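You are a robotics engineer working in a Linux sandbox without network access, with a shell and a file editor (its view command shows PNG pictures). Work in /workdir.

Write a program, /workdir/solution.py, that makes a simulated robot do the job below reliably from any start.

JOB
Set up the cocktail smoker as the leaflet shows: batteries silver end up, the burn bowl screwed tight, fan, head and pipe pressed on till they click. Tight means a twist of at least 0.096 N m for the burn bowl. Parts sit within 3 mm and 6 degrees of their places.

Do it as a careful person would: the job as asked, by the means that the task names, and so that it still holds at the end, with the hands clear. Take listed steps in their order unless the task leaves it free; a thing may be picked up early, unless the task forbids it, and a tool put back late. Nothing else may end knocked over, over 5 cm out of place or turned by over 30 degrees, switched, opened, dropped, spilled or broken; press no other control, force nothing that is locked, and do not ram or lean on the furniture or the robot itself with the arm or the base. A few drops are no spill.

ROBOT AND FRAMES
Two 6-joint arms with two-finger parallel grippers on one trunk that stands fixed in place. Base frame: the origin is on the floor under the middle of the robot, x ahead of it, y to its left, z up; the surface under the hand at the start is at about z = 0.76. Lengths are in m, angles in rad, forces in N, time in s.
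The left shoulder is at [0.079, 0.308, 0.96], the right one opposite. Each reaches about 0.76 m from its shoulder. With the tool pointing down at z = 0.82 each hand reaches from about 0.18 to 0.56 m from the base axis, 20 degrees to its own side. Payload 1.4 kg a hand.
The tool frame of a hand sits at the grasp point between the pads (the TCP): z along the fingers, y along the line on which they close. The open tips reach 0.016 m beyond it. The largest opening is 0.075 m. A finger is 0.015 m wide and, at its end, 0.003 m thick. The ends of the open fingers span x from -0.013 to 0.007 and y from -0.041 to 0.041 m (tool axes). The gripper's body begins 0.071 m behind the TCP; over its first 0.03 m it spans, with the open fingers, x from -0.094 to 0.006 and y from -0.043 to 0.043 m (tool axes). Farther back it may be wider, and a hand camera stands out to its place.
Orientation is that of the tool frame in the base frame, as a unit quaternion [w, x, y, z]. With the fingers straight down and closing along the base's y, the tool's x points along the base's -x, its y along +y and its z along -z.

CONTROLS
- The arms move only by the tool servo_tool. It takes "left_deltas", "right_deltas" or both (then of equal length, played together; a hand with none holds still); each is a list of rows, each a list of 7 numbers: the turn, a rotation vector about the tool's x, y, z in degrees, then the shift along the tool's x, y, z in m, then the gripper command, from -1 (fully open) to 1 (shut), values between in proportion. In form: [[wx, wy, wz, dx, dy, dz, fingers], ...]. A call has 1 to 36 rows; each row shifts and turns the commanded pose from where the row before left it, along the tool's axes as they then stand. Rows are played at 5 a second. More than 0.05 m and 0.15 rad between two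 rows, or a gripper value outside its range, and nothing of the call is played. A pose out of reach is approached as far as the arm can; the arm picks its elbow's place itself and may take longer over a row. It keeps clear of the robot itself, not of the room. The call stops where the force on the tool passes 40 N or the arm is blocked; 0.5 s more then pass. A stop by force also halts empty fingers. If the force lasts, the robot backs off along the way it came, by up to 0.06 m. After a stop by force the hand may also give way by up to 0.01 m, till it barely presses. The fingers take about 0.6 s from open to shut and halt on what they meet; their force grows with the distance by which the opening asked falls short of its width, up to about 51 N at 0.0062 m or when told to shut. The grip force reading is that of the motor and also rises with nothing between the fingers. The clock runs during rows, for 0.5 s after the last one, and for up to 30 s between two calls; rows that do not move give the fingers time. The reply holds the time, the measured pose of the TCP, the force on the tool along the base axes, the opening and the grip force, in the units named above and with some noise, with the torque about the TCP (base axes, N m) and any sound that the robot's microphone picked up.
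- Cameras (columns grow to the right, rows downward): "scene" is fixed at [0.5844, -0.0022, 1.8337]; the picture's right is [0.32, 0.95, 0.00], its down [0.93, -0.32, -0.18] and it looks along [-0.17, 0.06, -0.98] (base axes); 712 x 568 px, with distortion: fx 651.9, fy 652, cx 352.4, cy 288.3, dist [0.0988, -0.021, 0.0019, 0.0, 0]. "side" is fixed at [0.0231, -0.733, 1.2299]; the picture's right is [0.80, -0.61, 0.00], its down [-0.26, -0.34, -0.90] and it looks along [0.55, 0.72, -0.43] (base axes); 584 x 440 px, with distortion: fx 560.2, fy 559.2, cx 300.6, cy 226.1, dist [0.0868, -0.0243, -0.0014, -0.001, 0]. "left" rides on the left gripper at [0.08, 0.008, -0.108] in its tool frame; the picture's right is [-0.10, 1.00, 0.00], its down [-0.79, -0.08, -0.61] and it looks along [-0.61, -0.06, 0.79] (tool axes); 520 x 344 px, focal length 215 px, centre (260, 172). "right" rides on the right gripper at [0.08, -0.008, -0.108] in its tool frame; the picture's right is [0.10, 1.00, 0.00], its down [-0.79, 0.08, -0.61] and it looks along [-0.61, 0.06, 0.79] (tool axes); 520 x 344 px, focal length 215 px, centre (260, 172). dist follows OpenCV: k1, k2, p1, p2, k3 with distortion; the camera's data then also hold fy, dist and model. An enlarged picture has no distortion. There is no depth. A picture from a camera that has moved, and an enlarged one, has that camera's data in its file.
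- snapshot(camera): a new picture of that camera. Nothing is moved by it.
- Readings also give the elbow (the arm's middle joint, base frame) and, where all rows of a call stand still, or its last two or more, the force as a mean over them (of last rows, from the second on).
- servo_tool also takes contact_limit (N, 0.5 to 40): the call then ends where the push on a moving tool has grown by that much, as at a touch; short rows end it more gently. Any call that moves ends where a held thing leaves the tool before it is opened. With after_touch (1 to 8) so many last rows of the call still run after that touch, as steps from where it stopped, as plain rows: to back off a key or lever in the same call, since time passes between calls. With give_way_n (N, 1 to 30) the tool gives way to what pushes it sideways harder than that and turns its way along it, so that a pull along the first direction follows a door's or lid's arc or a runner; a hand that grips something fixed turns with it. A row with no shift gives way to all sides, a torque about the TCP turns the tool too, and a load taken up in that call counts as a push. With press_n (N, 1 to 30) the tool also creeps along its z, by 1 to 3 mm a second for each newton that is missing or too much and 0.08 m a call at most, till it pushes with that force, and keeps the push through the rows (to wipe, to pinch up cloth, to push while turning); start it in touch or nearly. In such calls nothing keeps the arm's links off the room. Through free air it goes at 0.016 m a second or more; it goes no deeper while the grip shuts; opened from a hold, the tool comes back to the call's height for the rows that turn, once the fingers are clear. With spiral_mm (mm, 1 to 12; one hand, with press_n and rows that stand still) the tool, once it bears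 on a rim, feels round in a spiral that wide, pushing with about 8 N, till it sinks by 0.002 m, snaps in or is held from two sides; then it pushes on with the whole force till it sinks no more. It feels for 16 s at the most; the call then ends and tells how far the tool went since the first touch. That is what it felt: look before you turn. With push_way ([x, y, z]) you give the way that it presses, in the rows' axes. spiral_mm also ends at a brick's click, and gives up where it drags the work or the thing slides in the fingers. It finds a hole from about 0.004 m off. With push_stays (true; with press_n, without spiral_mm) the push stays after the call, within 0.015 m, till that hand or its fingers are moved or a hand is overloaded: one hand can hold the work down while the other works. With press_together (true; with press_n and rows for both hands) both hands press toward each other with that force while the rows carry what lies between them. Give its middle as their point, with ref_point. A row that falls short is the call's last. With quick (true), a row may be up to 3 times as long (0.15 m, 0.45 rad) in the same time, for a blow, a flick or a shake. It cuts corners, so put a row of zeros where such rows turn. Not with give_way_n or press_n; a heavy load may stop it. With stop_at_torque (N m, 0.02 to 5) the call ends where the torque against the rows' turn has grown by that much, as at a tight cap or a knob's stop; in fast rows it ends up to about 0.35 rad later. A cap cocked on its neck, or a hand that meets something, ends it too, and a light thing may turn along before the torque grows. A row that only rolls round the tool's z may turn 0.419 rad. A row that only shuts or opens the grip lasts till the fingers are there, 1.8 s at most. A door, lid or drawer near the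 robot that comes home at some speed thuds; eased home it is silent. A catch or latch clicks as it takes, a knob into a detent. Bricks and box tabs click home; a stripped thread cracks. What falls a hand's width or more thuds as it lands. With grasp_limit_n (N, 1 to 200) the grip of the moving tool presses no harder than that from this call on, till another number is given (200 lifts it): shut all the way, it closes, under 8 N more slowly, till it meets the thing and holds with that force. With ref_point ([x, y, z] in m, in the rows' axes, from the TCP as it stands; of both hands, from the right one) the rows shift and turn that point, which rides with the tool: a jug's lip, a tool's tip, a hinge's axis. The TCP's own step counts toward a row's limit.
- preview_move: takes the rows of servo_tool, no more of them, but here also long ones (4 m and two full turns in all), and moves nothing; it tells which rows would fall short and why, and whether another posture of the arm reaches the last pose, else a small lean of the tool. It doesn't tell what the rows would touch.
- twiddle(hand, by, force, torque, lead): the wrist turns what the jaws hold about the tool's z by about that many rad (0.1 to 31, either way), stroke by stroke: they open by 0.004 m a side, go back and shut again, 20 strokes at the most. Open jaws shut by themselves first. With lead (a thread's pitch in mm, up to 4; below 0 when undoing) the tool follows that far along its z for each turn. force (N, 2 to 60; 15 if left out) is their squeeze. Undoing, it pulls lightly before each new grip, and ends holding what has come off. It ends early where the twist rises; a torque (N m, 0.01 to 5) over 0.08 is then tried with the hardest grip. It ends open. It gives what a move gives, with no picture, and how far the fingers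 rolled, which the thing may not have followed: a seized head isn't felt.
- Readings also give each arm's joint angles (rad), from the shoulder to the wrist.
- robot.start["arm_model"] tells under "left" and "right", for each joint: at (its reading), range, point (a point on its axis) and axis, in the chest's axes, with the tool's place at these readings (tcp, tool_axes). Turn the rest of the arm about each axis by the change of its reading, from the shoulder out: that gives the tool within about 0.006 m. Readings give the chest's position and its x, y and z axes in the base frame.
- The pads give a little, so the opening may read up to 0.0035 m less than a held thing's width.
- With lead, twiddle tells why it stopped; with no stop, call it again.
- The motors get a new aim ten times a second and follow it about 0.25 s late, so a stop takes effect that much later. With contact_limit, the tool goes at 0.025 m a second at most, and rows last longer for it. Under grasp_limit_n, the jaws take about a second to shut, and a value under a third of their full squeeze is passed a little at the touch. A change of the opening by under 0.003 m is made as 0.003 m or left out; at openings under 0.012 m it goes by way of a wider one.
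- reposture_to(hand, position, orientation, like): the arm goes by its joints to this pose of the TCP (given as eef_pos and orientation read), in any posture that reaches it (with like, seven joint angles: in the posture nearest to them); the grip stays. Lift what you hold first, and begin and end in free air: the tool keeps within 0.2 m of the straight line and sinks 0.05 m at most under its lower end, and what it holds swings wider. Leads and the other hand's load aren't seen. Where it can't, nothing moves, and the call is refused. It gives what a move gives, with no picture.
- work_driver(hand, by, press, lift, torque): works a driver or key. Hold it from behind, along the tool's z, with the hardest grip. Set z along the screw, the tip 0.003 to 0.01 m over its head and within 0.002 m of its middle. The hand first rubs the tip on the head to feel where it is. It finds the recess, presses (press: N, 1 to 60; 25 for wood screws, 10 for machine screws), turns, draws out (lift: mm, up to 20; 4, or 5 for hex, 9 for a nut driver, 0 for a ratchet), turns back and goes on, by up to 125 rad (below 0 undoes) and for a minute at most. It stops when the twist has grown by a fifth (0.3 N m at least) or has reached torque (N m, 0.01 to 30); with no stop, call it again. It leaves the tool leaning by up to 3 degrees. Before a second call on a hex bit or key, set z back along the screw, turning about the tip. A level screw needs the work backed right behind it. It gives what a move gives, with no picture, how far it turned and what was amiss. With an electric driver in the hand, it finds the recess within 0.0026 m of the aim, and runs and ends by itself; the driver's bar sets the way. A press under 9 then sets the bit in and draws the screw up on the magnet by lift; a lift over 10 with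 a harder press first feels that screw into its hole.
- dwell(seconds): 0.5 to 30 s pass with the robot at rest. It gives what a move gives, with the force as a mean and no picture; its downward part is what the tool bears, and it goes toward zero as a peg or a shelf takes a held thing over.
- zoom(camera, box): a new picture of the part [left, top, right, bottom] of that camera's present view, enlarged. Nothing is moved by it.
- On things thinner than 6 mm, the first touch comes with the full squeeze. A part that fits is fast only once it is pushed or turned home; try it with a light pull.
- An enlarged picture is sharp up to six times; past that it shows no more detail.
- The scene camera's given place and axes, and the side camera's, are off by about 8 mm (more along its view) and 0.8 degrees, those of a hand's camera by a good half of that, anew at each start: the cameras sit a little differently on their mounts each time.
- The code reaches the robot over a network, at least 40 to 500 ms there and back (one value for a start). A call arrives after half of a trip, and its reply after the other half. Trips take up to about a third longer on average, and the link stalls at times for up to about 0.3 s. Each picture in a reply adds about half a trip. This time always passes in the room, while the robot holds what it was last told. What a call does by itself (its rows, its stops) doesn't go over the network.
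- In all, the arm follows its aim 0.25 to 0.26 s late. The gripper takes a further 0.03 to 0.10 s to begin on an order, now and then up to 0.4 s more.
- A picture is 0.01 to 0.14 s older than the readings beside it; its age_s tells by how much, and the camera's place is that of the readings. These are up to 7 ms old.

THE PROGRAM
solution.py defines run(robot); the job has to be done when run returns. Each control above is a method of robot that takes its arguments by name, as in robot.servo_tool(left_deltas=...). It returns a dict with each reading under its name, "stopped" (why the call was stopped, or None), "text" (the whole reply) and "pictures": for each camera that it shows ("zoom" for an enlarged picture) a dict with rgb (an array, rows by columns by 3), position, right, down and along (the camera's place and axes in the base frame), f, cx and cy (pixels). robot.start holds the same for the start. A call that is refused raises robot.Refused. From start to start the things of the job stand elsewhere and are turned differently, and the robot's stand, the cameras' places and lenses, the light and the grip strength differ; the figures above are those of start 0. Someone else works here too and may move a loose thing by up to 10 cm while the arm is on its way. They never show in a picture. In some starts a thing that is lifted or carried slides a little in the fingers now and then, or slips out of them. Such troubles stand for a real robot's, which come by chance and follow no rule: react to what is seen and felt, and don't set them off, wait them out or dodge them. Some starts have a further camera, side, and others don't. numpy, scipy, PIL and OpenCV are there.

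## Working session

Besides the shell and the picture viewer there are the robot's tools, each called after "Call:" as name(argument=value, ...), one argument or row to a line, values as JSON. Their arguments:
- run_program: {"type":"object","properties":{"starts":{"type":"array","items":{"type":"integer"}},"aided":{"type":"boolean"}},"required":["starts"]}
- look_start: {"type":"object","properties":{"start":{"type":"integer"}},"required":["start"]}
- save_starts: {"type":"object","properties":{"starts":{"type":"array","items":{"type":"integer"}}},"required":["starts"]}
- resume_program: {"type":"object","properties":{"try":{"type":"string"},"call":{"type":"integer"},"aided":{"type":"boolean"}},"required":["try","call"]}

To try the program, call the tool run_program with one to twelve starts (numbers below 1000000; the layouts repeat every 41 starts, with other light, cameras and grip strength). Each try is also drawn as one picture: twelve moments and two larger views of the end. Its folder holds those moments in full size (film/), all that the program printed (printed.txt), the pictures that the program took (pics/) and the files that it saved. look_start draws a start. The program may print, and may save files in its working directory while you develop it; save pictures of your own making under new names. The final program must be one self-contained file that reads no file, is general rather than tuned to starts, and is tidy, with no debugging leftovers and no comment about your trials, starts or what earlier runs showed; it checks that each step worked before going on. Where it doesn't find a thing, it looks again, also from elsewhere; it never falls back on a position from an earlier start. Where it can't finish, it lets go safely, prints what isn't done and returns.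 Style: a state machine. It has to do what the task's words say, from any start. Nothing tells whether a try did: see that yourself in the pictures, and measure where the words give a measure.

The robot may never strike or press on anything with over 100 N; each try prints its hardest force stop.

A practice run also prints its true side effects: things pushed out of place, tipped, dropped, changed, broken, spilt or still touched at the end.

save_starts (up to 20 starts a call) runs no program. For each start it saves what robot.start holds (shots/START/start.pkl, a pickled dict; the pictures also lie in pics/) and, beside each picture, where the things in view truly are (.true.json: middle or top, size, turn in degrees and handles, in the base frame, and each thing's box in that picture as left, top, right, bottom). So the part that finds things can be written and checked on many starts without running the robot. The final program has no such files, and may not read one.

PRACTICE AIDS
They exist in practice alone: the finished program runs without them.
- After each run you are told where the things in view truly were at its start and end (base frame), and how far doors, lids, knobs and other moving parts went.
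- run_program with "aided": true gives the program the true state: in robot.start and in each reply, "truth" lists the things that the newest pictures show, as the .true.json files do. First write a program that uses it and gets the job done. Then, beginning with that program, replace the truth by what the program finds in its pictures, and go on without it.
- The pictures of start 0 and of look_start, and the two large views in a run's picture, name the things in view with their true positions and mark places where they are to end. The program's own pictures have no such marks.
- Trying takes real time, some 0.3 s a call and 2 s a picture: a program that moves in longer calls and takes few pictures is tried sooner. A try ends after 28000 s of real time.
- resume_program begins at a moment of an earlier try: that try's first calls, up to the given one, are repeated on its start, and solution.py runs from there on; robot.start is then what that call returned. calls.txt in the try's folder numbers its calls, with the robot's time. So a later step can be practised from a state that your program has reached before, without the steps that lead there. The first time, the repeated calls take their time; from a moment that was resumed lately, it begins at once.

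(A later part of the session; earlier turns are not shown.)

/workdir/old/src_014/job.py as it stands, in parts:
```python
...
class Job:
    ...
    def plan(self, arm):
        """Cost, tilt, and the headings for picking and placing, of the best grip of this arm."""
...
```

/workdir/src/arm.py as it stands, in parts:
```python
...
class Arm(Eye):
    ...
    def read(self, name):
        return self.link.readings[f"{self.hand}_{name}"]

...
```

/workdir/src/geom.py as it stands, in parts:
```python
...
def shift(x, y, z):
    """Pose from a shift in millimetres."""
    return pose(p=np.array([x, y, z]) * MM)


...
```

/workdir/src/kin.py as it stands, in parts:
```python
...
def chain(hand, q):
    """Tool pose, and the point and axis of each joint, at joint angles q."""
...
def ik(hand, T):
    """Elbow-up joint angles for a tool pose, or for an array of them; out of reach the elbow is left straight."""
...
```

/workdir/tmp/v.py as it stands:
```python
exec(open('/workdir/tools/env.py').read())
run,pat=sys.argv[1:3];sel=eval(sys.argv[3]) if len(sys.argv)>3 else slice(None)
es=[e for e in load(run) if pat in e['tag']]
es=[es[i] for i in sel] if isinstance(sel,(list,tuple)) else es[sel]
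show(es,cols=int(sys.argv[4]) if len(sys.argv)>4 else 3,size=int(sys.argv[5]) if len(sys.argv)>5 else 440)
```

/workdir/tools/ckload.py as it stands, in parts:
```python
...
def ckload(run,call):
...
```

View /workdir/tmp/a.png

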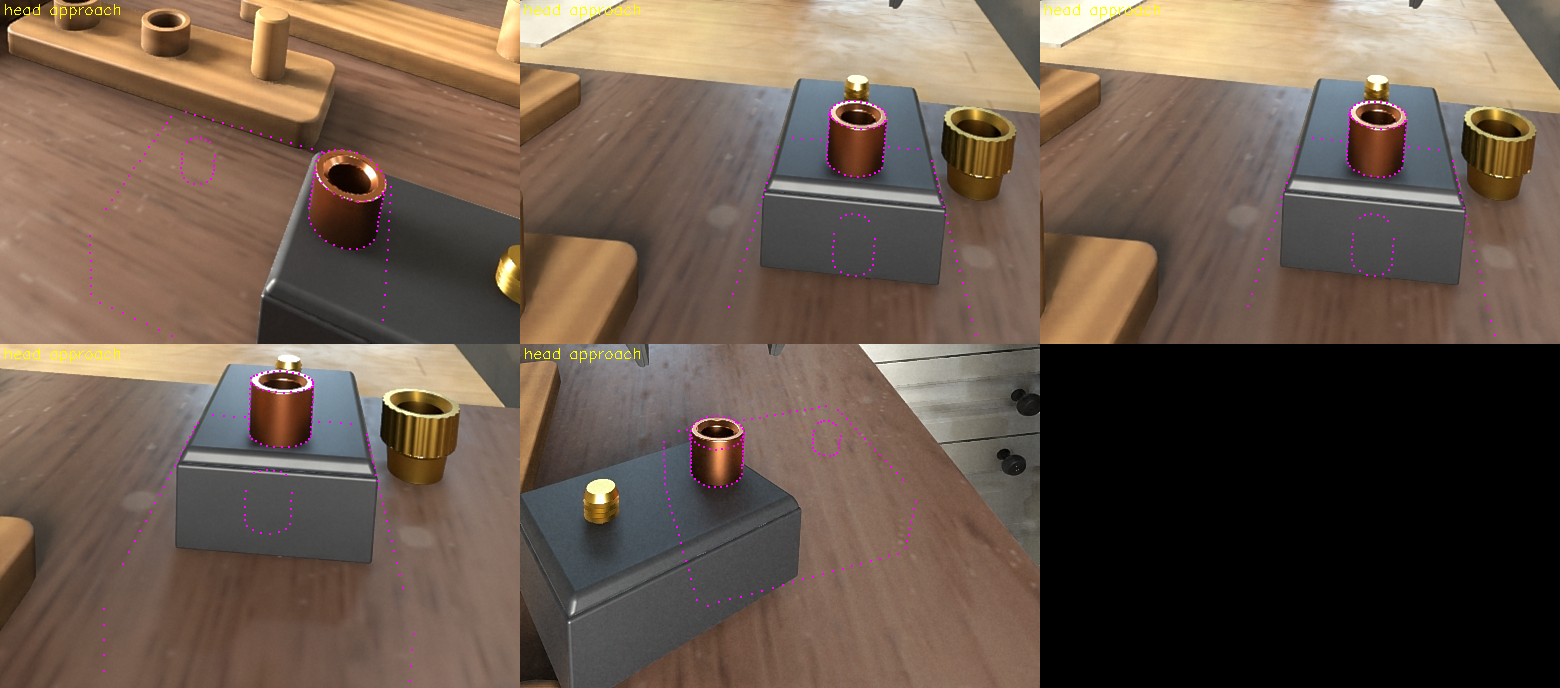

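```bash
cd /workdir && cat > tmp/st.py <<'EOF'
import glob,re,collections,numpy as np
D=collections.defaultdict(list)
for d in sorted(glob.glob('runs/0[23]*')):
    if d<'runs/026': continue
    st=''
    try: L=open(d+'/log.txt').read().splitlines()
    except: continue
    for l in L:
        m=re.match(r"== (\w+)",l)
        if m: st=m[1]
        m=re.match(r"  locate (.*?) ([\d.]+) (\d+) moved",l)
        if m: D[(st if st in('approach','hand_over') else 'measure',m[1].split()[-1])].append((float(m[2]),d[5:].replace('_start','/')))
for k in sorted(D):
    v=sorted(D[k]);print(k,len(v),'median',v[len(v)//2][0],' '.join('%.2f@%s'%x for x in v[:12]))
EOF
python tmp/st.py; awk '/== approach \[.pipe/{f=1} f' runs/038_start18/log.txt | head -60 | cut -c1-330; grep -E "^(64[0-9]|65[0-9]|66[0-9]) " runs/038_start18/trace.txt | cut -c1-250
```

```text
('approach', 'battery') 134 median 0.84 0.17@033/13 0.22@033/13 0.28@033/13 0.29@033/13 0.31@033/13 0.41@033/13 0.56@033/13 0.65@033/13 0.71@033/14 0.72@033/15 0.73@033/15 0.75@026/7
('approach', 'bowl') 65 median 0.86 0.27@035/18 0.27@035/18 0.28@035/18 0.33@035/18 0.35@037/17 0.79@034/16 0.80@031/10 0.80@031/5 0.81@035/19 0.81@037/13 0.82@034/19 0.82@037/41
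('approach', 'dome') 62 median 0.82 0.19@029/9 0.34@034/18 0.35@034/18 0.37@034/18 0.38@034/18 0.39@034/18 0.40@034/18 0.40@034/18 0.41@034/18 0.75@038/47 0.76@031/5 0.76@033/14
('approach', 'fan') 62 median 0.86 0.75@026/7 0.76@031/10 0.78@037/41 0.79@034/17 0.79@037/17 0.80@034/18 0.80@035/18 0.80@038/18 0.80@038/45 0.81@026/7 0.81@029/9 0.81@031/11
('approach', 'glass') 54 median 0.88 0.84@026/6 0.84@031/10 0.84@038/47 0.84@038/47 0.85@031/11 0.85@033/12 0.85@033/12 0.85@033/14 0.85@038/43 0.86@026/7 0.86@031/10 0.86@031/5
('approach', 'head') 81 median 0.87 0.34@038/45 0.47@038/45 0.52@038/45 0.53@038/45 0.54@038/45 0.71@026/7 0.73@026/7 0.73@029/9 0.76@038/18 0.76@038/18 0.77@035/18 0.77@035/18
('approach', 'ice') 61 median 0.91 0.35@034/18 0.45@034/18 0.49@034/18 0.51@034/18 0.56@034/18 0.60@034/18 0.66@034/18 0.85@033/15 0.87@033/15 0.87@038/50 0.88@029/9 0.88@031/5
('approach', 'pellet') 54 median 0.91 0.82@031/10 0.85@035/19 0.86@033/14 0.86@034/16 0.86@034/19 0.87@029/9 0.87@033/15 0.87@038/50 0.88@033/12 0.88@033/14 0.88@033/15 0.88@034/19
('approach', 'pipe') 135 median 0.68 0.03@031/10 0.04@031/10 0.04@031/10 0.04@031/10 0.04@031/10 0.04@031/10 0.05@034/17 0.11@028/6 0.12@028/6 0.14@034/17 0.16@034/17 0.22@034/13
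('approach', 'stand') 11 median 0.82 0.74@037/42 0.78@038/44 0.79@037/41 0.79@038/18 0.82@038/43 0.82@038/50 0.83@035/13 0.83@035/19 0.83@037/17 0.86@037/13 0.88@038/47
('hand_over', 'battery') 2 median 0.86 0.79@029/9 0.86@029/9
('hand_over', 'pellet') 2 median 0.95 0.92@029/9 0.95@029/9
('hand_over', 'pipe') 88 median 0.73 0.30@038/44 0.42@032/10 0.45@032/10 0.51@032/10 0.52@032/10 0.52@032/10 0.53@032/10 0.54@032/10 0.58@032/10 0.59@032/10 0.63@032/10 0.63@033/15
('measure', 'battery') 256 median 0.81 0.33@033/13 0.49@033/13 0.68@026/7 0.69@038/50 0.70@026/8 0.70@035/18 0.70@037/42 0.71@031/10 0.71@033/12 0.71@033/14 0.71@037/43 0.73@026/6
('measure', 'bowl') 140 median 0.72 0.55@037/42 0.56@035/19 0.57@035/13 0.60@031/5 0.60@037/41 0.62@031/5 0.62@038/18 0.63@035/13 0.64@035/13 0.64@037/41 0.64@037/41 0.64@037/43
('measure', 'dome') 116 median 0.7 0.59@031/10 0.59@033/15 0.60@031/10 0.60@031/10 0.61@033/15 0.62@031/10 0.62@033/15 0.63@031/10 0.63@038/47 0.63@038/47 0.64@031/10 0.65@031/10
('measure', 'fan') 112 median 0.7 0.58@026/7 0.58@033/15 0.61@035/17 0.62@026/7 0.62@037/17 0.62@038/47 0.63@033/15 0.64@026/8 0.64@033/12 0.64@033/12 0.64@035/18 0.64@038/18
('measure', 'glass') 100 median 0.67 0.60@034/19 0.61@033/12 0.61@034/19 0.62@026/6 0.62@033/15 0.62@034/16 0.62@037/41 0.63@033/12 0.63@033/12 0.63@033/12 0.63@033/15 0.63@033/15
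('measure', 'head') 161 median 0.68 0.34@038/45 0.35@038/45 0.41@029/9 0.42@038/45 0.43@038/45 0.49@029/9 0.57@029/9 0.57@031/10 0.60@029/9 0.60@034/16 0.61@029/9 0.61@034/17
('measure', 'ice') 91 median 0.76 0.65@026/7 0.66@031/10 0.67@031/10 0.67@034/19 0.67@038/44 0.68@026/8 0.69@026/7 0.69@026/7 0.69@034/16 0.69@037/13 0.69@037/41 0.69@037/41
('measure', 'pellet') 104 median 0.84 0.71@035/19 0.72@031/5 0.73@029/9 0.73@031/10 0.74@031/5 0.75@031/10 0.77@037/42 0.78@035/13 0.78@035/19 0.78@037/42 0.78@037/42 0.78@038/47
('measure', 'pipe') 251 median 0.63 0.24@034/13 0.29@028/6 0.30@034/13 0.31@028/6 0.33@034/17 0.35@034/17 0.38@028/6 0.38@031/10 0.45@034/17 0.45@034/17 0.45@034/17 0.46@034/17
== approach ['pipe'] t 906.6 real 1313 call 631
  plan ('right', '14.6', '(19 33)', '(2 40)') ('relay', array([19.  , -3.21, 79.33]), '(1 67)')
  locate stand 0.79 148 moved [0.4 0.1 -0.5 deg | -6.0 4.9 -4.5 mm] 1
  locate pipe 0.81 130 moved [-0.2 -0.6 0.9 deg | -5.5 3.0 -6.0 mm] 1
  locate pipe 0.88 135 moved [-0.1 -0.2 -0.2 deg | -0.2 1.1 1.6 mm] 1
== grasp ['pipe'] t 924.5 real 1333 call 636
  settle True [-0.18 -0.53  0.91]
  grip (0, 60) 9.0 60.6
== hand_over ['pipe'] t 937.5 real 1344 call 642
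   !! left None ["left hand out of reach, approached as far as the arm can: row 30 (row 30: the arm would meet the robot's body; short by 0.01 m and 0.07 rad)", 'the left forearm leant on something, up to 6 N']
== back_off ['pipe'] t 958.4 real 1368 call 645
   !! left None ["left hand out of reach, approached as far as the arm can: row 1 (row 1: the arm would meet the robot's body; short by 0.004 m and 0.0 rad)", 'the left forearm leant on something, up to 6 N']
   !! right None ['the left forearm leant on something, up to 6 N']
== find ['pipe'] t 961.2 real 1371 call 647
   !! right None ['the left forearm leant on something, up to 6 N']
   !! left None ['the left forearm leant on something, up to 5 N']
== hand_over ['pipe'] t 975.9 real 1397 call 658
   !! left None ["left hand out of reach, approached as far as the arm can: row 31 (row 31: the arm would meet the robot's body; short by 0.015 m and 0.087 rad)", 'the left forearm leant on something, up to 13 N']
== back_off ['pipe'] t 992.8 real 1415 call 660
   !! left None ["left hand out of reach, approached as far as the arm can: row 1 (row 1: the arm would meet the robot's body; short by 0.004 m and 0.017 rad)", 'the left forearm leant on something, up to 7 N']
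   !! right None ['the left forearm leant on something, up to 7 N']
== put_down ['pipe'] t 995.6 real 1418 call 662
   !! left None ['the left forearm leant on something, up to 7 N']
  grip (19.9,) 20.0 0.2
== approach ['pipe'] t 1019.8 real 1450 call 668
  plan ('left', '10.8', '(-20 30)', '(2 50)') ('relay', array([35.  , -3.83, 78.71]), '(75 69)')
  locate pipe 0.84 171 moved [1.2 1.2 0.6 deg | 6.4 -4.2 8.3 mm] 1
  locate pipe 0.83 171 moved [1.1 1.1 0.5 deg | 6.4 -4.2 8.3 mm] 1
  locate pipe 0.81 162 moved [1.1 -0.1 -0.3 deg | -3.3 3.5 -0.4 mm] 1
== grasp ['pipe'] t 1037.7 real 1468 call 674
  settle True [-0.42  0.42 -0.91]
  grip (0, 60) 8.5 60.2
== hand_over ['pipe'] t 1053.5 real 1480 call 681
  locate pipe 0.81 167 moved [2.7 1.1 -1.4 deg | -8.9 5.1 1.0 mm] 1
  locate pipe 0.81 154 moved [-0.3 -0.3 -0.1 deg | 0.4 -0.6 0.9 mm] 1
  settle True [ 0.18 -0.12 -1.24]
  grip (0, 60) 9.0 60.1
  grip (23.9,) 23.5 0.1
== carry ['pipe'] t 1081.7 real 1513 call 692
== align ['pipe'] t 1091.7 real 1526 call 694
  set board [531.45  49.42 761.96] -88.7
  locate pipe 0.82 258 moved [-0.9 0.3 -0.7 deg | -1.1 0.3 -4.5 mm] goal [-1.3 0.6 0.3 deg | -1.3 1.6 38.9 mm] 2
  settle True [ 0.09 -0.21  0.43]
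  locate pipe 0.79 252 moved [0.1 0.1 -0.1 deg | 0.0 0.2 0.8 mm] goal [0.1 0.3 -0.1 deg | 0.2 0.2 25.7 mm] 2
== insert ['pipe'] t 1110.7 real 1556 call 713
    play [-0.4 -0.3 0.0 deg | 0.5 -1.7 3.6 mm] F [ 1.9  0.9 -0.3] M [-0.05, -0.06, -0.02] w 9.0
    play [0.1 -0.3 0.1 deg | 0.1 -0.5 1.4 mm] F [-1.3 -0.2  1.7] M [-0.01, 0.13, 0.01] w 9.0
== press ['pipe'] t 1116.7 real 1564 call 715
    play [0.5 -0.6 -0.5 deg | 2.9 1.4 -0.1 mm] F [-1.    0.36  4.01] M [-0.02, 0.0, -0.02] w 9.0
    play [0.4 -0.9 -0.4 deg | 2.7 1.7 -2.3 mm] F [-1.94  1.08  7.44] M [-0.07, 0.01, 0.11] w 9.0
    play [0.6 -1.1 -0.4 deg | 3.3 1.9 -4.2 mm] F [-1.53  3.   12.82] M [-0.03, 0.06, 0.05] w 9.0
    play [0.6 -1.4 -0.5 deg | 4.8 1.4 -5.9 mm] F [-2.09  4.61 15.51] M [0.01, 0.03, 0.07] w 9.0
   !! right None ['heard: snap']
    play [0.3 -1.7 -0.7 deg | 6.1 0.9 -9.8 mm] F [-3.72  4.41 18.54] M [0.04, -0.11, 0.1] w 9.0
    play [1.5 -0.9 -0.7 deg | 1.7 4.5 -1.7 mm] F [-2.1 -3.8 -1.4] M [0.04, -0.21, -0.05] w 9.0
    play [1.4 -0.8 -0.9 deg | 1.0 3.3 -0.4 mm] F [ 0.9  0.5 -2.9] M [0.03, -0.09, -0.07] w 9.0
== release ['pipe'] t 1129.3 real 1595 call 722
  grip (17.9,) 17.9 0.0
== check ['pipe'] t 1132.4 real 1598 call 724
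  grip (75.0,) 75.0 0.1
640 grasp right 5 part  lag [  6.  13. -12.   8.   6.  -6.] way [ 1  1 -1  1  1 -1] sag [-0. -3. -1. -0.  3.  3.] F [-3.0, -0.4, 0.7] M [0.04, -0.02, 0.0] w 27.6
641 grasp right 3 part  lag [ 6.  8. -2. -1.  7. -0.] way [ 1  1 -1  1  1 -1] sag [-0. -3. -1. -0.  3.  3.] F [-2.7, -0.3, -0.6] M [0.02, -0.03, -0.03] w 9.0
642 grasp right 8 part [-0.2 1.3 169.7 deg | 355.9 84.6 -69.1 mm] lag [  4. -21. -21.  10.   3.  -5.] way [ 1 -1 -1  1  1 -1] sag [-0. -3. -1. -0.  3.  3.] F [-0.2, -0.2, -1.8] M [-0.04, -0.01, 0.05] w 9.0
643 hand_over left 19 part  lag [-2. -5.  3.  8. -4. -6.] way [-1 -1  1  1 -1 -1] sag [ 1. -2. -6.  5.  1. -1.] F [0.8, -0.5, -0.2] M [0.05, -0.02, 0.03] w 75.0
644 hand_over right 36 part [25.0 56.8 -42.6 deg | 23.1 -181.4 83.7 mm] lag [ 6. -7. -7. -8. -8. -0.] way [ 1 -1 -1  1 -1 -1] sag [ -0.  -6. -12.   4.  -1.   3.] F [-0.9, -0.5, -1.3] M [0.0, -0.02, -0.04] w 9.0
645 hand_over left 37 part  lag [-131.  307. -297. -542.  135. -685.] way [0 0 0 0 0 0] sag [ 1. -2. -6.  5.  1. -1.] F [0.3, 0.5, 0.6] M [-0.06, 0.02, 0.02] w 24.2
646 back_off left 7 part  lag [ 97. -92.   2. 206. -53. 159.] way [0 0 0 0 0 0] sag [ 1. -2. -6.  5.  1. -1.] F [1.0, -0.9, -0.1] M [-0.06, 0.02, 0.02] w 24.2
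647 back_off right 7 part [25.8 57.0 -43.1 deg | 46.8 -201.0 114.3 mm] lag [ -4.  -5. -19.   9. -17. -11.] way [-1 -1 -1  1 -1 -1] sag [ -0.  -6. -12.   4.  -1.   3.] F [-0.7, -0.4, -1.6] M [-0.03, -0.01, -0.01] w 9.0
648 find right 30 part [70.3 -13.0 -136.5 deg | 532.5 -359.3 155.1 mm] lag [  7.  -4.   1. -11.  10.   7.] way [-1 -1  1 -1  1  1] sag [ -0.  -6. -12.   4.  -1.   3.] F [-0.2, -0.4, 0.0] M [0.01, -0.02, 0.02] w 9.0
649 find left 31 part  lag [-23. -14.  30. -20. -15.   6.] way [-1 -1 -1 -1 -1  1] sag [ 1. -2. -6.  5.  1. -1.] F [0.5, 0.1, -0.9] M [-0.01, 0.05, 0.03] w 24.2
659 hand_over right 30 part [24.7 56.3 -42.9 deg | 24.0 -181.2 77.0 mm] lag [ 8. 12. -6. -4. -7. -2.] way [ 1  1  1 -1 -1 -1] sag [ -0.  -6. -12.   4.  -1.   3.] F [1.3, 0.5, 1.3] M [0.0, 0.04, -0.01] w 9.0
660 hand_over left 37 part  lag [-194.  312. -298. -573.   86. -671.] way [0 0 0 0 0 0] sag [ 1. -2. -6.  5.  1. -1.] F [0.7, -0.2, 1.5] M [0.01, 0.01, 0.04] w 24.2
661 back_off left 7 part  lag [ 99. -95. -18. 232. -49. 169.] way [0 0 0 0 0 0] sag [ 1. -2. -6.  5.  1. -1.] F [2.5, 0.5, 1.1] M [0.0, -0.02, 0.0] w 24.2
662 back_off right 7 part [25.4 56.5 -43.5 deg | 47.6 -200.4 107.7 mm] lag [ -1.  -9. -17.   7. -13.  -9.] way [-1 -1 -1  1 -1 -1] sag [ -0.  -6. -12.   4.  -1.   3.] F [-0.3, 1.0, -1.8] M [-0.01, -0.02, -0.05] w 9.0
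663 put_down left 32 part  lag [-13.   0.   7.   1.   1.   7.] way [-1 -1 -1  1 -1  1] sag [ 1. -2. -6.  5.  1. -1.] F [1.0, -0.8, -2.0] M [-0.02, 0.0, 0.01] w 24.2
664 put_down right 32 part [77.6 52.5 52.2 deg | -305.8 -84.2 -51.4 mm] lag [ -4.  12. -15. -21.  -4. -12.] way [-1  1 -1 -1 -1 -1] sag [ -0.  -6. -12.   4.  -1.   3.] F [-2.3, -2.8, 1.0] M [-0.05, 0.05, -0.03] w 9.0
665 put_down right 9 part [75.8 51.8 52.9 deg | -302.3 -86.2 -87.7 mm] lag [-2.  9. -2. -6. -5. -3.] way [-1  1 -1 -1 -1 -1] sag [ -0.  -6. -12.   4.  -1.   3.] F [-1.7, -1.5, 0.9] M [0.03, 0.03, 0.0] w 9.0
666 put_down right 3 part  lag [-0. -1.  3.  2.  4.  1.] way [0 0 0 0 0 0] sag [-0. -3. -1. -0.  3.  3.] F [-0.1, -0.5, -0.2] M [0.0, 0.01, 0.03] w 20.0
667 put_down right 4 part  lag [ -1. -22.  12.  -6.   2.   0.] way [ 0 -1  1 -1  0  0] sag [-0. -3. -1. -0.  3.  3.] F [2.0, 2.4, -2.6] M [-0.03, 0.05, 0.01] w 20.0
668 put_down right 9 part  lag [  5. -18.   7.  -9.   6.   6.] way [ 1 -1  1 -1  1  1] sag [-0. -3. -1. -0.  3.  3.] F [0.8, 3.0, -1.5] M [-0.05, 0.0, 0.01] w 20.0
669 approach right 36 part  lag [ 3. -2.  1.  7. -2.  4.] way [-1 -1  1  1 -1  1] sag [-0. -3. -1. -0.  3.  3.] F [0.4, 1.1, -0.4] M [-0.04, 0.02, 0.02] w 20.0
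```

```bash
cd /workdir && awk '/== approach \[.pipe/{f=1} f' runs/038_start44/log.txt | head -40 | cut -c1-250; grep -E "^(61[5-9]|62[0-9]|63[0-9]|64[0-1]) " runs/038_start44/trace.txt | cut -c1-250; python tmp/v.py 038_start44 'pipe hand_over' '[0,1,2,3,4,5]' 3 520
```

```text
== approach ['pipe'] t 888.9 real 1281 call 609
  plan ('right', '11.6', '(-5 52)', '(-1 50)') ('relay', array([19.  , -3.83, 78.71]), '(-60 50)')
  locate stand 0.78 122 moved [0.2 1.1 -0.2 deg | -4.9 2.0 -2.6 mm] 1
  locate pipe 0.88 98 moved [-0.8 -0.0 1.0 deg | -4.1 2.9 -1.0 mm] 1
  locate pipe 0.89 97 moved [-1.1 -0.5 0.5 deg | 1.8 0.4 0.8 mm] 1
== grasp ['pipe'] t 905.2 real 1299 call 614
  settle True [1.11 0.14 1.35]
  grip (0, 60) 8.8 56.9
== hand_over ['pipe'] t 915.4 real 1308 call 619
  locate pipe 0.82 153 moved [3.8 0.8 -3.9 deg | 0.9 4.1 -1.3 mm] 1
  locate pipe 0.78 147 moved [0.8 -0.3 -0.8 deg | -1.1 -0.5 0.1 mm] 1
  settle True [ 1.35  0.57 -0.48]
== hand_over ['pipe'] t 948.5 real 1346 call 629
  locate pipe 0.86 95 moved [45.5 2.6 2.0 deg | 6.0 68.7 7.7 mm] 1
  locate pipe 0.30 139 moved [-0.7 -3.1 -10.6 deg | 8.4 2.4 -0.9 mm] 1
== put_down ['pipe'] t 974.9 real 1381 call 635
  grip (19.9,) 19.8 0.1
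== approach ['pipe'] t 998.3 real 1405 call 641
  plan ('right', '11.3', '(80 15)', '(-1 40)') ('relay', array([19.  , -3.21, 79.33]), '(-70 67)')
  locate pipe 0.81 112 moved [-2.2 -2.2 -0.8 deg | 6.8 -6.9 1.9 mm] 1
  locate pipe 0.81 112 moved [-1.8 -2.2 -0.6 deg | 6.8 -6.5 1.9 mm] 1
  locate pipe 0.81 122 moved [-5.2 0.1 -1.6 deg | 0.0 -4.9 0.2 mm] 1
== grasp ['pipe'] t 1007.5 real 1416 call 646
  settle True [-0.83  1.03  0.11]
  grip (0, 60) 8.6 56.5
== hand_over ['pipe'] t 1020.6 real 1427 call 652
  locate pipe 0.89 167 moved [0.6 -1.0 -0.9 deg | 7.4 7.8 -0.3 mm] 1
  locate pipe 0.84 158 moved [-0.1 -0.1 0.2 deg | -0.2 -0.8 0.1 mm] 1
  settle True [ 0.05 -0.83 -1.03]
  grip (0, 60) 8.8 56.8
  grip (23.9,) 23.6 0.1
== carry ['pipe'] t 1048.8 real 1465 call 663
== align ['pipe'] t 1059.6 real 1479 call 665
  set board [543.07  22.63 760.71] -91.5
  locate pipe 0.71 277 moved [-0.1 0.8 0.4 deg | -2.3 -3.1 1.3 mm] goal [-0.5 0.7 0.6 deg | -5.1 -2.3 40.6 mm] 2
  settle True [-0.08  0.23 -0.93]
  locate pipe 0.75 294 moved [-0.3 0.2 0.3 deg | -2.1 2.8 -1.3 mm] goal [-0.4 0.2 0.2 deg | -2.3 2.7 22.3 mm] 2
  settle True [-0.31  0.02  0.12]
  locate pipe 0.72 293 moved [0.0 0.1 -0.1 deg | -0.2 0.2 0.1 mm] goal [0.0 0.0 0.0 deg | -0.2 -0.2 24.7 mm] 2
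== insert ['pipe'] t 1082.7 real 1517 call 690
615 grasp right 6 part  lag [ 2.  5. 11. -8.  9.  3.] way [ 1  1 -1  1  1 -1] sag [-3. -6.  3. -1.  1.  6.] F [-2.5, 0.7, 1.1] M [0.0, 0.0, 0.05] w 28.1
616 grasp right 11 part  lag [  1.   6.  19. -10.   5.   4.] way [ 1  1  1 -1  1 -1] sag [-3. -6.  3. -1.  1.  6.] F [-3.7, 1.1, 1.4] M [0.03, -0.01, 0.02] w 28.1
617 grasp right 5 part  lag [ 0.  7.  9. -5.  2.  8.] way [ 1  1 -1  1  1  1] sag [-3. -6.  6. -2.  1.  7.] F [-5.3, 1.5, 0.5] M [-0.02, 0.01, -0.04] w 28.1
618 grasp right 3 part  lag [ 0.  5. 11. -7.  3.  8.] way [ 1  1 -1  1  1  1] sag [-3. -6.  6. -2.  1.  7.] F [-2.3, 0.2, 0.2] M [-0.01, -0.03, 0.02] w 8.8
619 grasp right 7 part [-0.6 -1.9 -162.2 deg | 337.1 189.3 -65.4 mm] lag [  1. -37.  19. -24.   7.  12.] way [ 1 -1 -1  1  1  1] sag [-3. -6.  6. -2.  1.  7.] F [0.3, -0.1, -1.2] M [-0.04, -0.05, 0.01] w 8.8
620 hand_over left 20 part  lag [ 1. -2.  5.  5. 12. 12.] way [-1 -1  1  1 -1 -1] sag [-1. -2. -6.  4.  0. -0.] F [0.7, 0.8, 1.2] M [0.03, 0.0, -0.04] w 75.1
621 hand_over right 31 part [0.6 -0.1 -58.5 deg | 35.1 -214.1 54.8 mm] lag [  2.   4.  -0. -22.  -1.  18.] way [ 1  1 -1 -1  1  1] sag [ -3. -19.  22. -23.   1.   7.] F [-1.8, -0.9, -1.0] M [0.01, 0.03, 0.01] w 8.8
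622 hand_over left 30 part  lag [  3.   5.   7. -10.  -7.  -4.] way [ 1  1  1 -1 -1 -1] sag [-1. -2. -6.  4.  0. -0.] F [0.6, 0.0, 0.9] M [0.04, 0.01, 0.04] w 24.3
624 hand_over left 4 part  lag [ -5.   9.   8. -14.  -8.  -9.] way [-1  1  1 -1 -1 -1] sag [-1. -2. -6.  4.  0. -0.] F [-0.4, -0.6, 0.7] M [0.03, 0.07, 0.04] w 24.3
626 hand_over left 6 part  lag [ -5.   7.   4. -12. -14.  -5.] way [-1  1  1 -1 -1 -1] sag [-1. -2. -6.  4.  0. -0.] F [0.0, 0.8, 0.4] M [0.01, 0.01, 0.03] w 24.3
627 hand_over left 11 part  lag [-2.  9.  2. -1. -3. -6.] way [-1  1  1 -1 -1 -1] sag [-1. -2. -6.  4.  0. -0.] F [-0.9, 0.5, 0.9] M [0.03, 0.0, 0.06] w 24.3
628 hand_over left 5 part  lag [  6.   5.   0. -11.  11.  -0.] way [ 1  1  1 -1  1 -1] sag [ 0. -3. -5.  4.  1. -1.] F [-0.3, 0.8, 0.1] M [0.02, 0.02, 0.03] w 24.3
629 hand_over left 8 part  lag [ -4.  -8.  10.   5.  -7. -11.] way [-1 -1  1  1 -1 -1] sag [ 0. -3. -5.  4.  1. -1.] F [-0.1, -1.4, 1.4] M [-0.02, -0.01, 0.04] w 24.3
630 hand_over left 31 part  lag [-7. -2. -5.  5. -1. -1.] way [-1 -1 -1  1  1  1] sag [ 0. -3. -5.  4.  1. -1.] F [1.2, -0.3, -1.8] M [0.03, 0.0, 0.01] w 24.3
631 hand_over right 5 part [1.0 0.3 -58.5 deg | 36.5 -211.6 54.0 mm] lag [ -3.   4.  -0. -14. -14.  19.] way [-1  1 -1  1 -1 -1] sag [ -3. -19.  22. -23.   1.   7.] F [-2.2, 0.0, -1.6] M [0.0, -0.06, -0.02] w 8.8
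632 hand_over left 30 part  lag [ 1.  4.  3. -2. -5. -7.] way [ 1  1  1 -1 -1 -1] sag [ 0. -3. -5.  4.  1. -1.] F [0.1, 0.1, 0.5] M [0.0, 0.03, 0.01] w 24.3
634 hand_over left 15 part  lag [  -9.    5.   -8. -429.   -9.   -9.] way [-1  1 -1 -1 -1  1] sag [ 0. -3. -5.  4.  1. -1.] F [-0.3, -0.5, 1.1] M [-0.07, 0.02, 0.03] w 24.3
636 put_down left 30 part  lag [ -2.  -1. -11.   8.   4.  11.] way [-1 -1 -1  1 -1  1] sag [ 0. -3. -5.  4.  1. -1.] F [0.1, -0.3, -1.4] M [0.0, 0.0, -0.05] w 24.3
637 put_down right 29 part [89.7 -6.5 -6.9 deg | 239.8 -78.9 -68.4 mm] lag [  5.  10.   2. -16.  13.   2.] way [ 1  1  1 -1  1 -1] sag [ -3. -19.  22. -23.   1.   7.] F [-0.1, 0.2, 1.0] M [0.03, 0.03, 0.0] w 8.8
638 put_down right 9 part [89.5 -6.5 -6.6 deg | 240.7 -80.8 -89.9 mm] lag [ 5. 15. -0.  7.  3. 11.] way [ 1  1  1 -1  1 -1] sag [ -3. -19.  22. -23.   1.   7.] F [0.9, 0.8, 1.0] M [-0.02, 0.02, -0.03] w 8.8
639 put_down right 3 part  lag [ 1. -4.  7. 12. -7. 10.] way [0 0 0 0 0 0] sag [-3. -6.  6. -2.  1.  7.] F [0.3, 2.1, -0.3] M [0.0, -0.01, -0.03] w 19.8
640 put_down right 6 part  lag [ 9. -6.  4.  5.  9. 14.] way [ 1 -1  1  1  1  1] sag [-3. -6.  6. -2.  1.  7.] F [1.2, 0.3, -0.8] M [0.02, 0.0, 0.0] w 20.0
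641 put_down right 9 part  lag [11. -5.  3.  5. 11. 18.] way [ 1 -1  1  1  1  1] sag [-3. -6.  6. -2.  1.  7.] F [1.1, -0.1, -0.6] M [0.04, -0.02, 0.05] w 20.0
```

View /workdir/tmp/a.png

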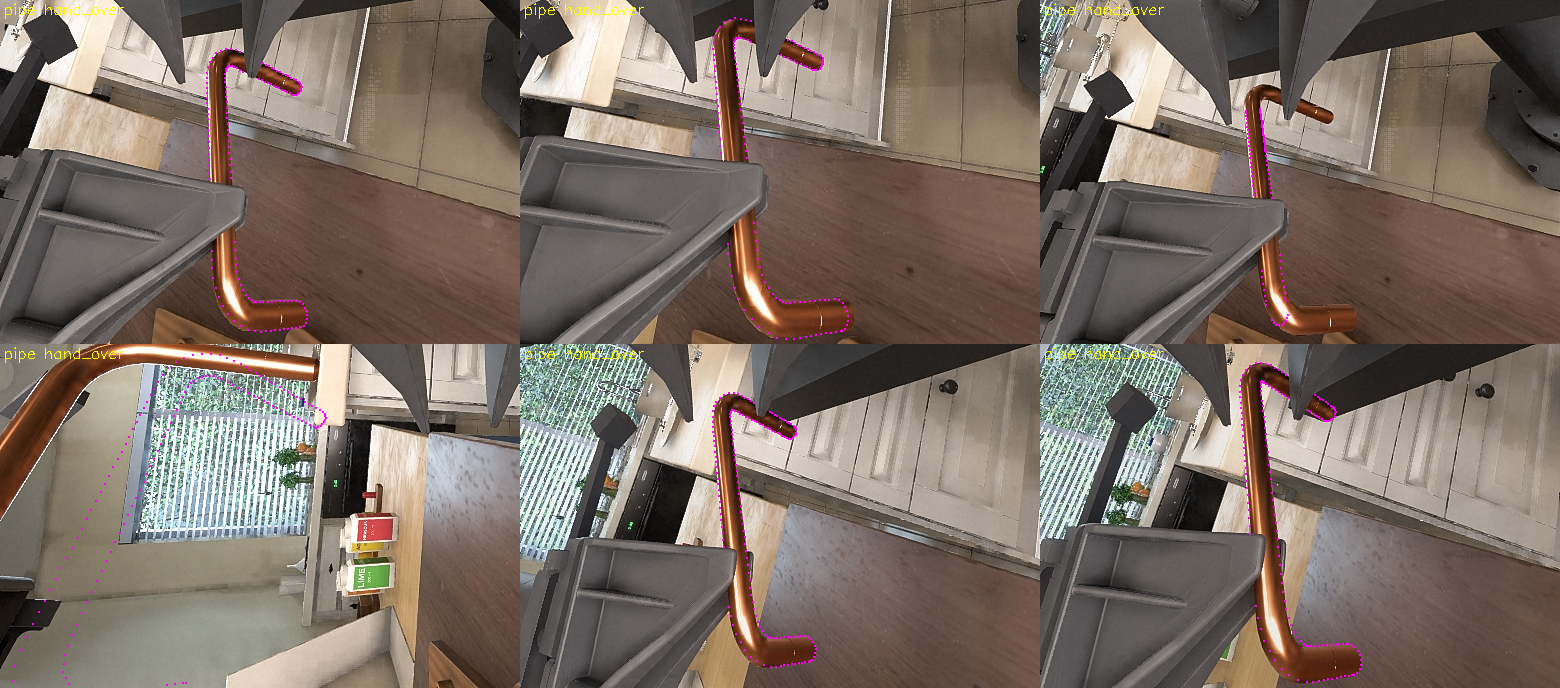

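```bash
cd /workdir && cat tools/ckload.py; sed -n '/^Fit = /,$p' src/match.py | head -120; cat > tmp/c.py <<'EOF'
exec(open('tools/ckload.py').read())
for call in (647,662):
    j=ckload('038_start18',call)
    a=j.arms['left']
    for q in (a.joints,a.joints-a.offsets):
        T,pts,ax=chain('left',q);print(q.round(2),(pts*1e3).round()[2:5].tolist(),(T[:3,3]*1e3).round())
    print(a.offsets)
    G=j.plan.meeting@j.plan.grip
    for b in (0,60): print((chain('left',ik('left',G@shift(0,0,-b)))[1]*1e3).round()[2:5].tolist())
EOF
python tmp/c.py; ls runs/038_start18/film | head -20; ls runs/038_start18/pics | grep -E "^6(4|5)" | head -30
```

```text
exec(open('/workdir/tools/env.py').read())
class Fake:
    class Refused(Exception): pass
def ckload(run,call):
    c=pickle.load(open(f'/workdir/runs/{run}/ck_{call}.pkl','rb'))
    for p in c['start']['pictures'].values(): p['rgb']=np.zeros(p['rgb'],np.uint8)
    r=Fake();r.start=c['start'];j=Job(r);j.link.readings=c['readings']
    def un(x):
        if isinstance(x,tuple) and len(x) and isinstance(x[0],str):
            if x[0]=='@cnt': return Counter({State[k]:v for k,v in x[1].items()})
            if x[0]=='@arm': return j.arms[x[1]]
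            if x[0]=='@nt': return globals()[x[1]](*[un(v) for v in x[2]])
        return x
    for h,a in j.arms.items(): a.__dict__.update(c['arms'][h])
    j.places.update(c['places']);j.sight.scene.mount=c['scene']
    j.__dict__.update({k:un(v) for k,v in c['job'].items() if k!='clicked'})
    if 'head' not in j.todo: j.sight.landmark=HEADED_BOARD
    return j
def put(j,arm,q,width=None):
    T=fk(arm.hand,q-arm.offsets);x,y,z,w=Rotation.from_matrix(T[:3,:3]).as_quat()
    j.link.readings[arm.hand+'_eef_pos']=T[:3,3];j.link.readings[arm.hand+'_orientation']=[w,x,y,z]
    if width is not None: j.link.readings[arm.hand+'_grip_width']=width*MM;arm.opening=width
def fmt(x): return '[%.1f %.1f %.1f | %.1f %.1f %.1f]'%(*np.degrees(x[:3]),*(x[3:]*1e3))
def ht(T): return '-' if T is None else '(%.0f %.0f)'%(np.degrees(np.arctan2(T[1,2],T[0,2])),np.degrees(np.arccos(-T[2,2])))
def segs(hand,q):
    T,p,_=chain(hand,q)
    return dict(upper=(p[1],p[2]),fore=(p[2],p[3]),wrist=(p[3],p[4]),motor=(p[4],apply(T,[-.044,0,-.08])),cam=(apply(T,[.09,0,-.12]),apply(T,[0,0,-.12])),fing=(apply(T,[-.044,0,-.08]),T[:3,3]))
def sdist(a,b):
    A=np.linspace(*a,15);B=np.linspace(*b,15);return np.linalg.norm(A[:,None]-B,axis=2).min()
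def near(a,qa,b,qb,n=3):
    A,B=segs(a,qa),segs(b,qb)
    return ' '.join('%d %s-%s'%x for x in sorted((round(sdist(A[i],B[k])*1e3),i,k) for i in A for k in B if not(i==k=='fing'))[:n])
def parkq(a):
    spot=np.array([.2,.44*SIDE[a.hand],1.08]);return ik(a.hand,pose(tool_axes(bearing(a.hand,spot),.55),spot))
Fit = namedtuple("Fit", "pose cov support count misfit")


def camera_pose(picture):
    u, _, vt = np.linalg.svd(np.c_[picture["right"], picture["down"], picture["along"]])
    return pose(u @ vt, picture["position"])


class View:
    """A picture without distortion, the pose of its camera, and the shapes known to block it."""

    def __init__(self, picture, camera):
        self.rgb = picture["rgb"].astype(np.float32)
        self.f, self.centre = picture["f"], np.array([picture["cx"], picture["cy"]]) - 0.5
        self.size = np.array(self.rgb.shape[1::-1])
        self.camera, self.blockers, self.maps = camera, [], {}

    @property
    def eye(self):
        return self.camera[:3, 3]

    def matte(self):
        """The same view with all brightness evened out, in which a glossy thing shows by its colour."""
        view, level = copy(self), np.log(self.rgb + 25)
        view.rgb, view.maps = 110 * np.exp(2 * (level - level.mean(2, keepdims=True))) - 25, {}
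        return view

    def project(self, points):
        c = apply(inv(self.camera), points)
        return self.centre + self.f * c[..., :2] / np.maximum(c[..., 2:], 1e-3)

    def ray(self, pixel):
        return unit(self.camera[:3, :3] @ [*(pixel - self.centre) / self.f, 1])

    def inside(self, pixels, border=2):
        return ((pixels >= border) & (pixels <= self.size - 1 - border)).all(-1)

    def colours(self, pixels):
        flat = np.asarray(pixels, np.float32).reshape(len(pixels), -1, 2)
        got = cv2.remap(self.rgb, flat, None, cv2.INTER_LINEAR, borderMode=cv2.BORDER_REPLICATE)
        return got.reshape(*np.shape(pixels)[:-1], 3)

    def trace(self, shape, T, border=2, blocked=True):
        """Pixels and picture normals of the shape's visible edges, and how a twist of T shifts them."""
        points, normals, shows, tints = shape.outline(apply(inv(T), self.eye))
        C = inv(self.camera) @ T
        c = apply(C, points)
        pixels = self.centre + self.f * c[:, :2] / np.maximum(c[:, 2:], 1e-3)
        shows &= (c[:, 2] > 0.02) & self.inside(pixels, border)
        for blocker, B in self.blockers if blocked else ():
            if blocker not in shape.members:
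                shows[shows] = ~blocker.hides(apply(inv(B), self.eye), apply(inv(B) @ T, points[shows]), 0.3 * MM)
        points, normals, scale = points[shows], normals[shows], self.f / c[shows, 2]
        across = (normals @ C[:3, :3].T)[:, :2]
        slopes = np.c_[np.cross(points, normals), normals] * (scale / np.linalg.norm(across, axis=1))[:, None]
        return Trace(pixels[shows], unit(across), slopes, tints[shows], scale)

    def share(self, shape, T):
        """How much of the shape's outline is in the picture and not blocked."""
        return len(self.trace(shape, T).pixels) / (1 + len(self.trace(shape, T, -1000, blocked=False).pixels))

    def edges_near(self, trace, reach):
        """For each traced point, the offsets along its normal of the four best colour steps, and their weights."""
        steps = np.arange(-reach - 3, reach + 4)
        along = np.c_[-trace.normals[:, 1], trace.normals[:, 0]]
        line = trace.pixels[:, None] + steps[:, None] * trace.normals[:, None]
        colour = np.mean([self.colours(line + k * along[:, None]) for k in (-2, -1, 0, 1, 2)], 0)
        slope = ndimage.gaussian_filter1d(colour, 1.0, 1, order=1)
        contrast = slope / (ndimage.gaussian_filter1d(colour, 2.0, 1) + 25)
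        size, weight = np.linalg.norm(slope, axis=2), np.linalg.norm(contrast, axis=2)
        weight = weight ** 2 / (weight ** 2 + 0.04 ** 2) * (0.5 + 0.5 * weight / (weight + 0.15))
        weight *= np.where(dots(contrast, trace.tints[:, None]) > 0, 0.15, 1.0)
        a, b, c = size[:, 2:-4], size[:, 3:-3], size[:, 4:-2]
        weight = np.where((b > a) & (b >= c) & self.inside(line[:, 3:-3]), weight[:, 3:-3], 0)
        offset = steps[3:-3] + np.clip(0.5 * (a - c) / np.minimum(a - 2 * b + c, -1e-6), -0.5, 0.5)
        best = np.argsort(-weight, 1)[:, :4]
        return np.take_along_axis(offset, best, 1), np.take_along_axis(weight, best, 1)

    def responses(self, tint, shrink):
        """How well each place of the shrunk picture suits an edge of this tint, for each of 16 directions."""
        if (tint, shrink) not in self.maps:
            small = cv2.resize(self.rgb, None, fx=1 / shrink, fy=1 / shrink, interpolation=cv2.INTER_AREA)
            small = np.log(cv2.GaussianBlur(small, (0, 0), 0.7) + 25)
            gx, gy = (cv2.Sobel(small, cv2.CV_32F, *d) / 8 for d in ((1, 0), (0, 1)))
            if any(tint):
                gx, gy = (-(g @ np.float32(unit(tint)))[..., None] for g in (gx, gy))
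            total = (gx ** 2 + gy ** 2).sum(2)
            strength, maps = np.sqrt(total) / (np.sqrt(total) + 0.04), []
            for a in np.arange(16) * np.pi / 8:
                g = np.float32(np.cos(a)) * gx + np.float32(np.sin(a)) * gy
                power = ((np.maximum(g, 0) if any(tint) else g) ** 2).sum(2)
                fit = cv2.dilate((power / (total + 1e-9)) ** 3 * strength, np.ones((3, 3), np.uint8))
                maps.append(np.uint8(255 * cv2.GaussianBlur(fit, (0, 0), 1.0)))
            self.maps[tint, shrink] = np.array(maps)
        return self.maps[tint, shrink]


def sweep(view, shape, poses, reach, grain, best=4, grounded=None):
    """The best few distinct poses among those given, each slid by up to reach across the picture in steps of grain.

    They swing round the camera; or, given a function that sets a pose on its ground or refuses it, they slide level.
    """
    found, level = [], grounded is not None
    if not poses:
        return found
    scale = view.f / max(np.median([apply(inv(view.camera), T[:3, 3])[2] for T in poses]), 0.05)
    shrink = max(int(round(grain * scale)), 1)
    n = int(reach * scale / shrink) + 1
    for T in poses:
        trace = view.trace(shape, T, -n * shrink, blocked=len(poses) < 30)
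        if len(trace.pixels) < 12:
            continue
        cells = np.round((trace.pixels + 0.5) / shrink - 0.5).astype(int)
        bins = np.round(np.arctan2(trace.normals[:, 1], trace.normals[:, 0]) * 8 / np.pi).astype(int) % 16
        score = np.zeros((2 * n + 1, 2 * n + 1), np.int32)
        for (u, v), b, tint in zip(cells.tolist(), bins, trace.tints.tolist()):
            top, left = max(n - v, 0), max(n - u, 0)
            part = view.responses(tuple(tint), shrink)[b, v - n + top:max(v + n + 1, 0), u - n + left:max(u + n + 1, 0)]
            score[top:top + part.shape[0], left:left + part.shape[1]] += part
        middle = apply(T, shape.middle)
[ 1.66  0.09  2.17  1.37  2.63 -0.59] [[56.0, 256.0, 1223.0], [35.0, 30.0, 1112.0], [38.0, 66.0, 1047.0]] [ 200.  112. 1012.]
[ 1.68  0.1   2.16  1.39  2.61 -0.63] [[55.0, 254.0, 1223.0], [30.0, 29.0, 1113.0], [34.0, 65.0, 1048.0]] [ 197.  109. 1012.]
[-0.02 -0.01  0.01 -0.02  0.01  0.04]
[[83.0, 183.0, 1205.0], [122.0, -18.0, 1057.0], [128.0, -47.0, 989.0]]
[[64.0, 179.0, 1204.0], [72.0, -44.0, 1086.0], [72.0, -47.0, 1012.0]]
[ 1.69  0.08  2.23  1.25  2.66 -0.71] [[55.0, 259.0, 1223.0], [30.0, 39.0, 1102.0], [33.0, 69.0, 1034.0]] [ 199.  101. 1001.]
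[ 1.7   0.09  2.22  1.27  2.65 -0.74] [[54.0, 257.0, 1223.0], [25.0, 38.0, 1102.0], [30.0, 69.0, 1035.0]] [ 196.   99. 1002.]
[-0.02 -0.01  0.01 -0.02  0.01  0.04]
[[83.0, 183.0, 1205.0], [122.0, -18.0, 1057.0], [128.0, -47.0, 989.0]]
[[64.0, 179.0, 1204.0], [72.0, -44.0, 1086.0], [72.0, -47.0, 1012.0]]
00_0s.png
01_41s.png
02_90s.png
03_148s.png
04_216s.png
05_271s.png
06_380s.png
07_476s.png
08_663s.png
09_819s.png
10_1086s.png
11_1147s.png
640_left.json
640_left.png
641_zoom.json
641_zoom.png
642_zoom.json
642_zoom.png
643_zoom.json
643_zoom.png
644_right.json
644_right.png
645_zoom.json
645_zoom.png
646_zoom.json
646_zoom.png
647_zoom.json
647_zoom.png
654_left.json
654_left.png
655_zoom.json
655_zoom.png
656_zoom.json
656_zoom.png
657_zoom.json
657_zoom.png
658_zoom.json
658_zoom.png
```

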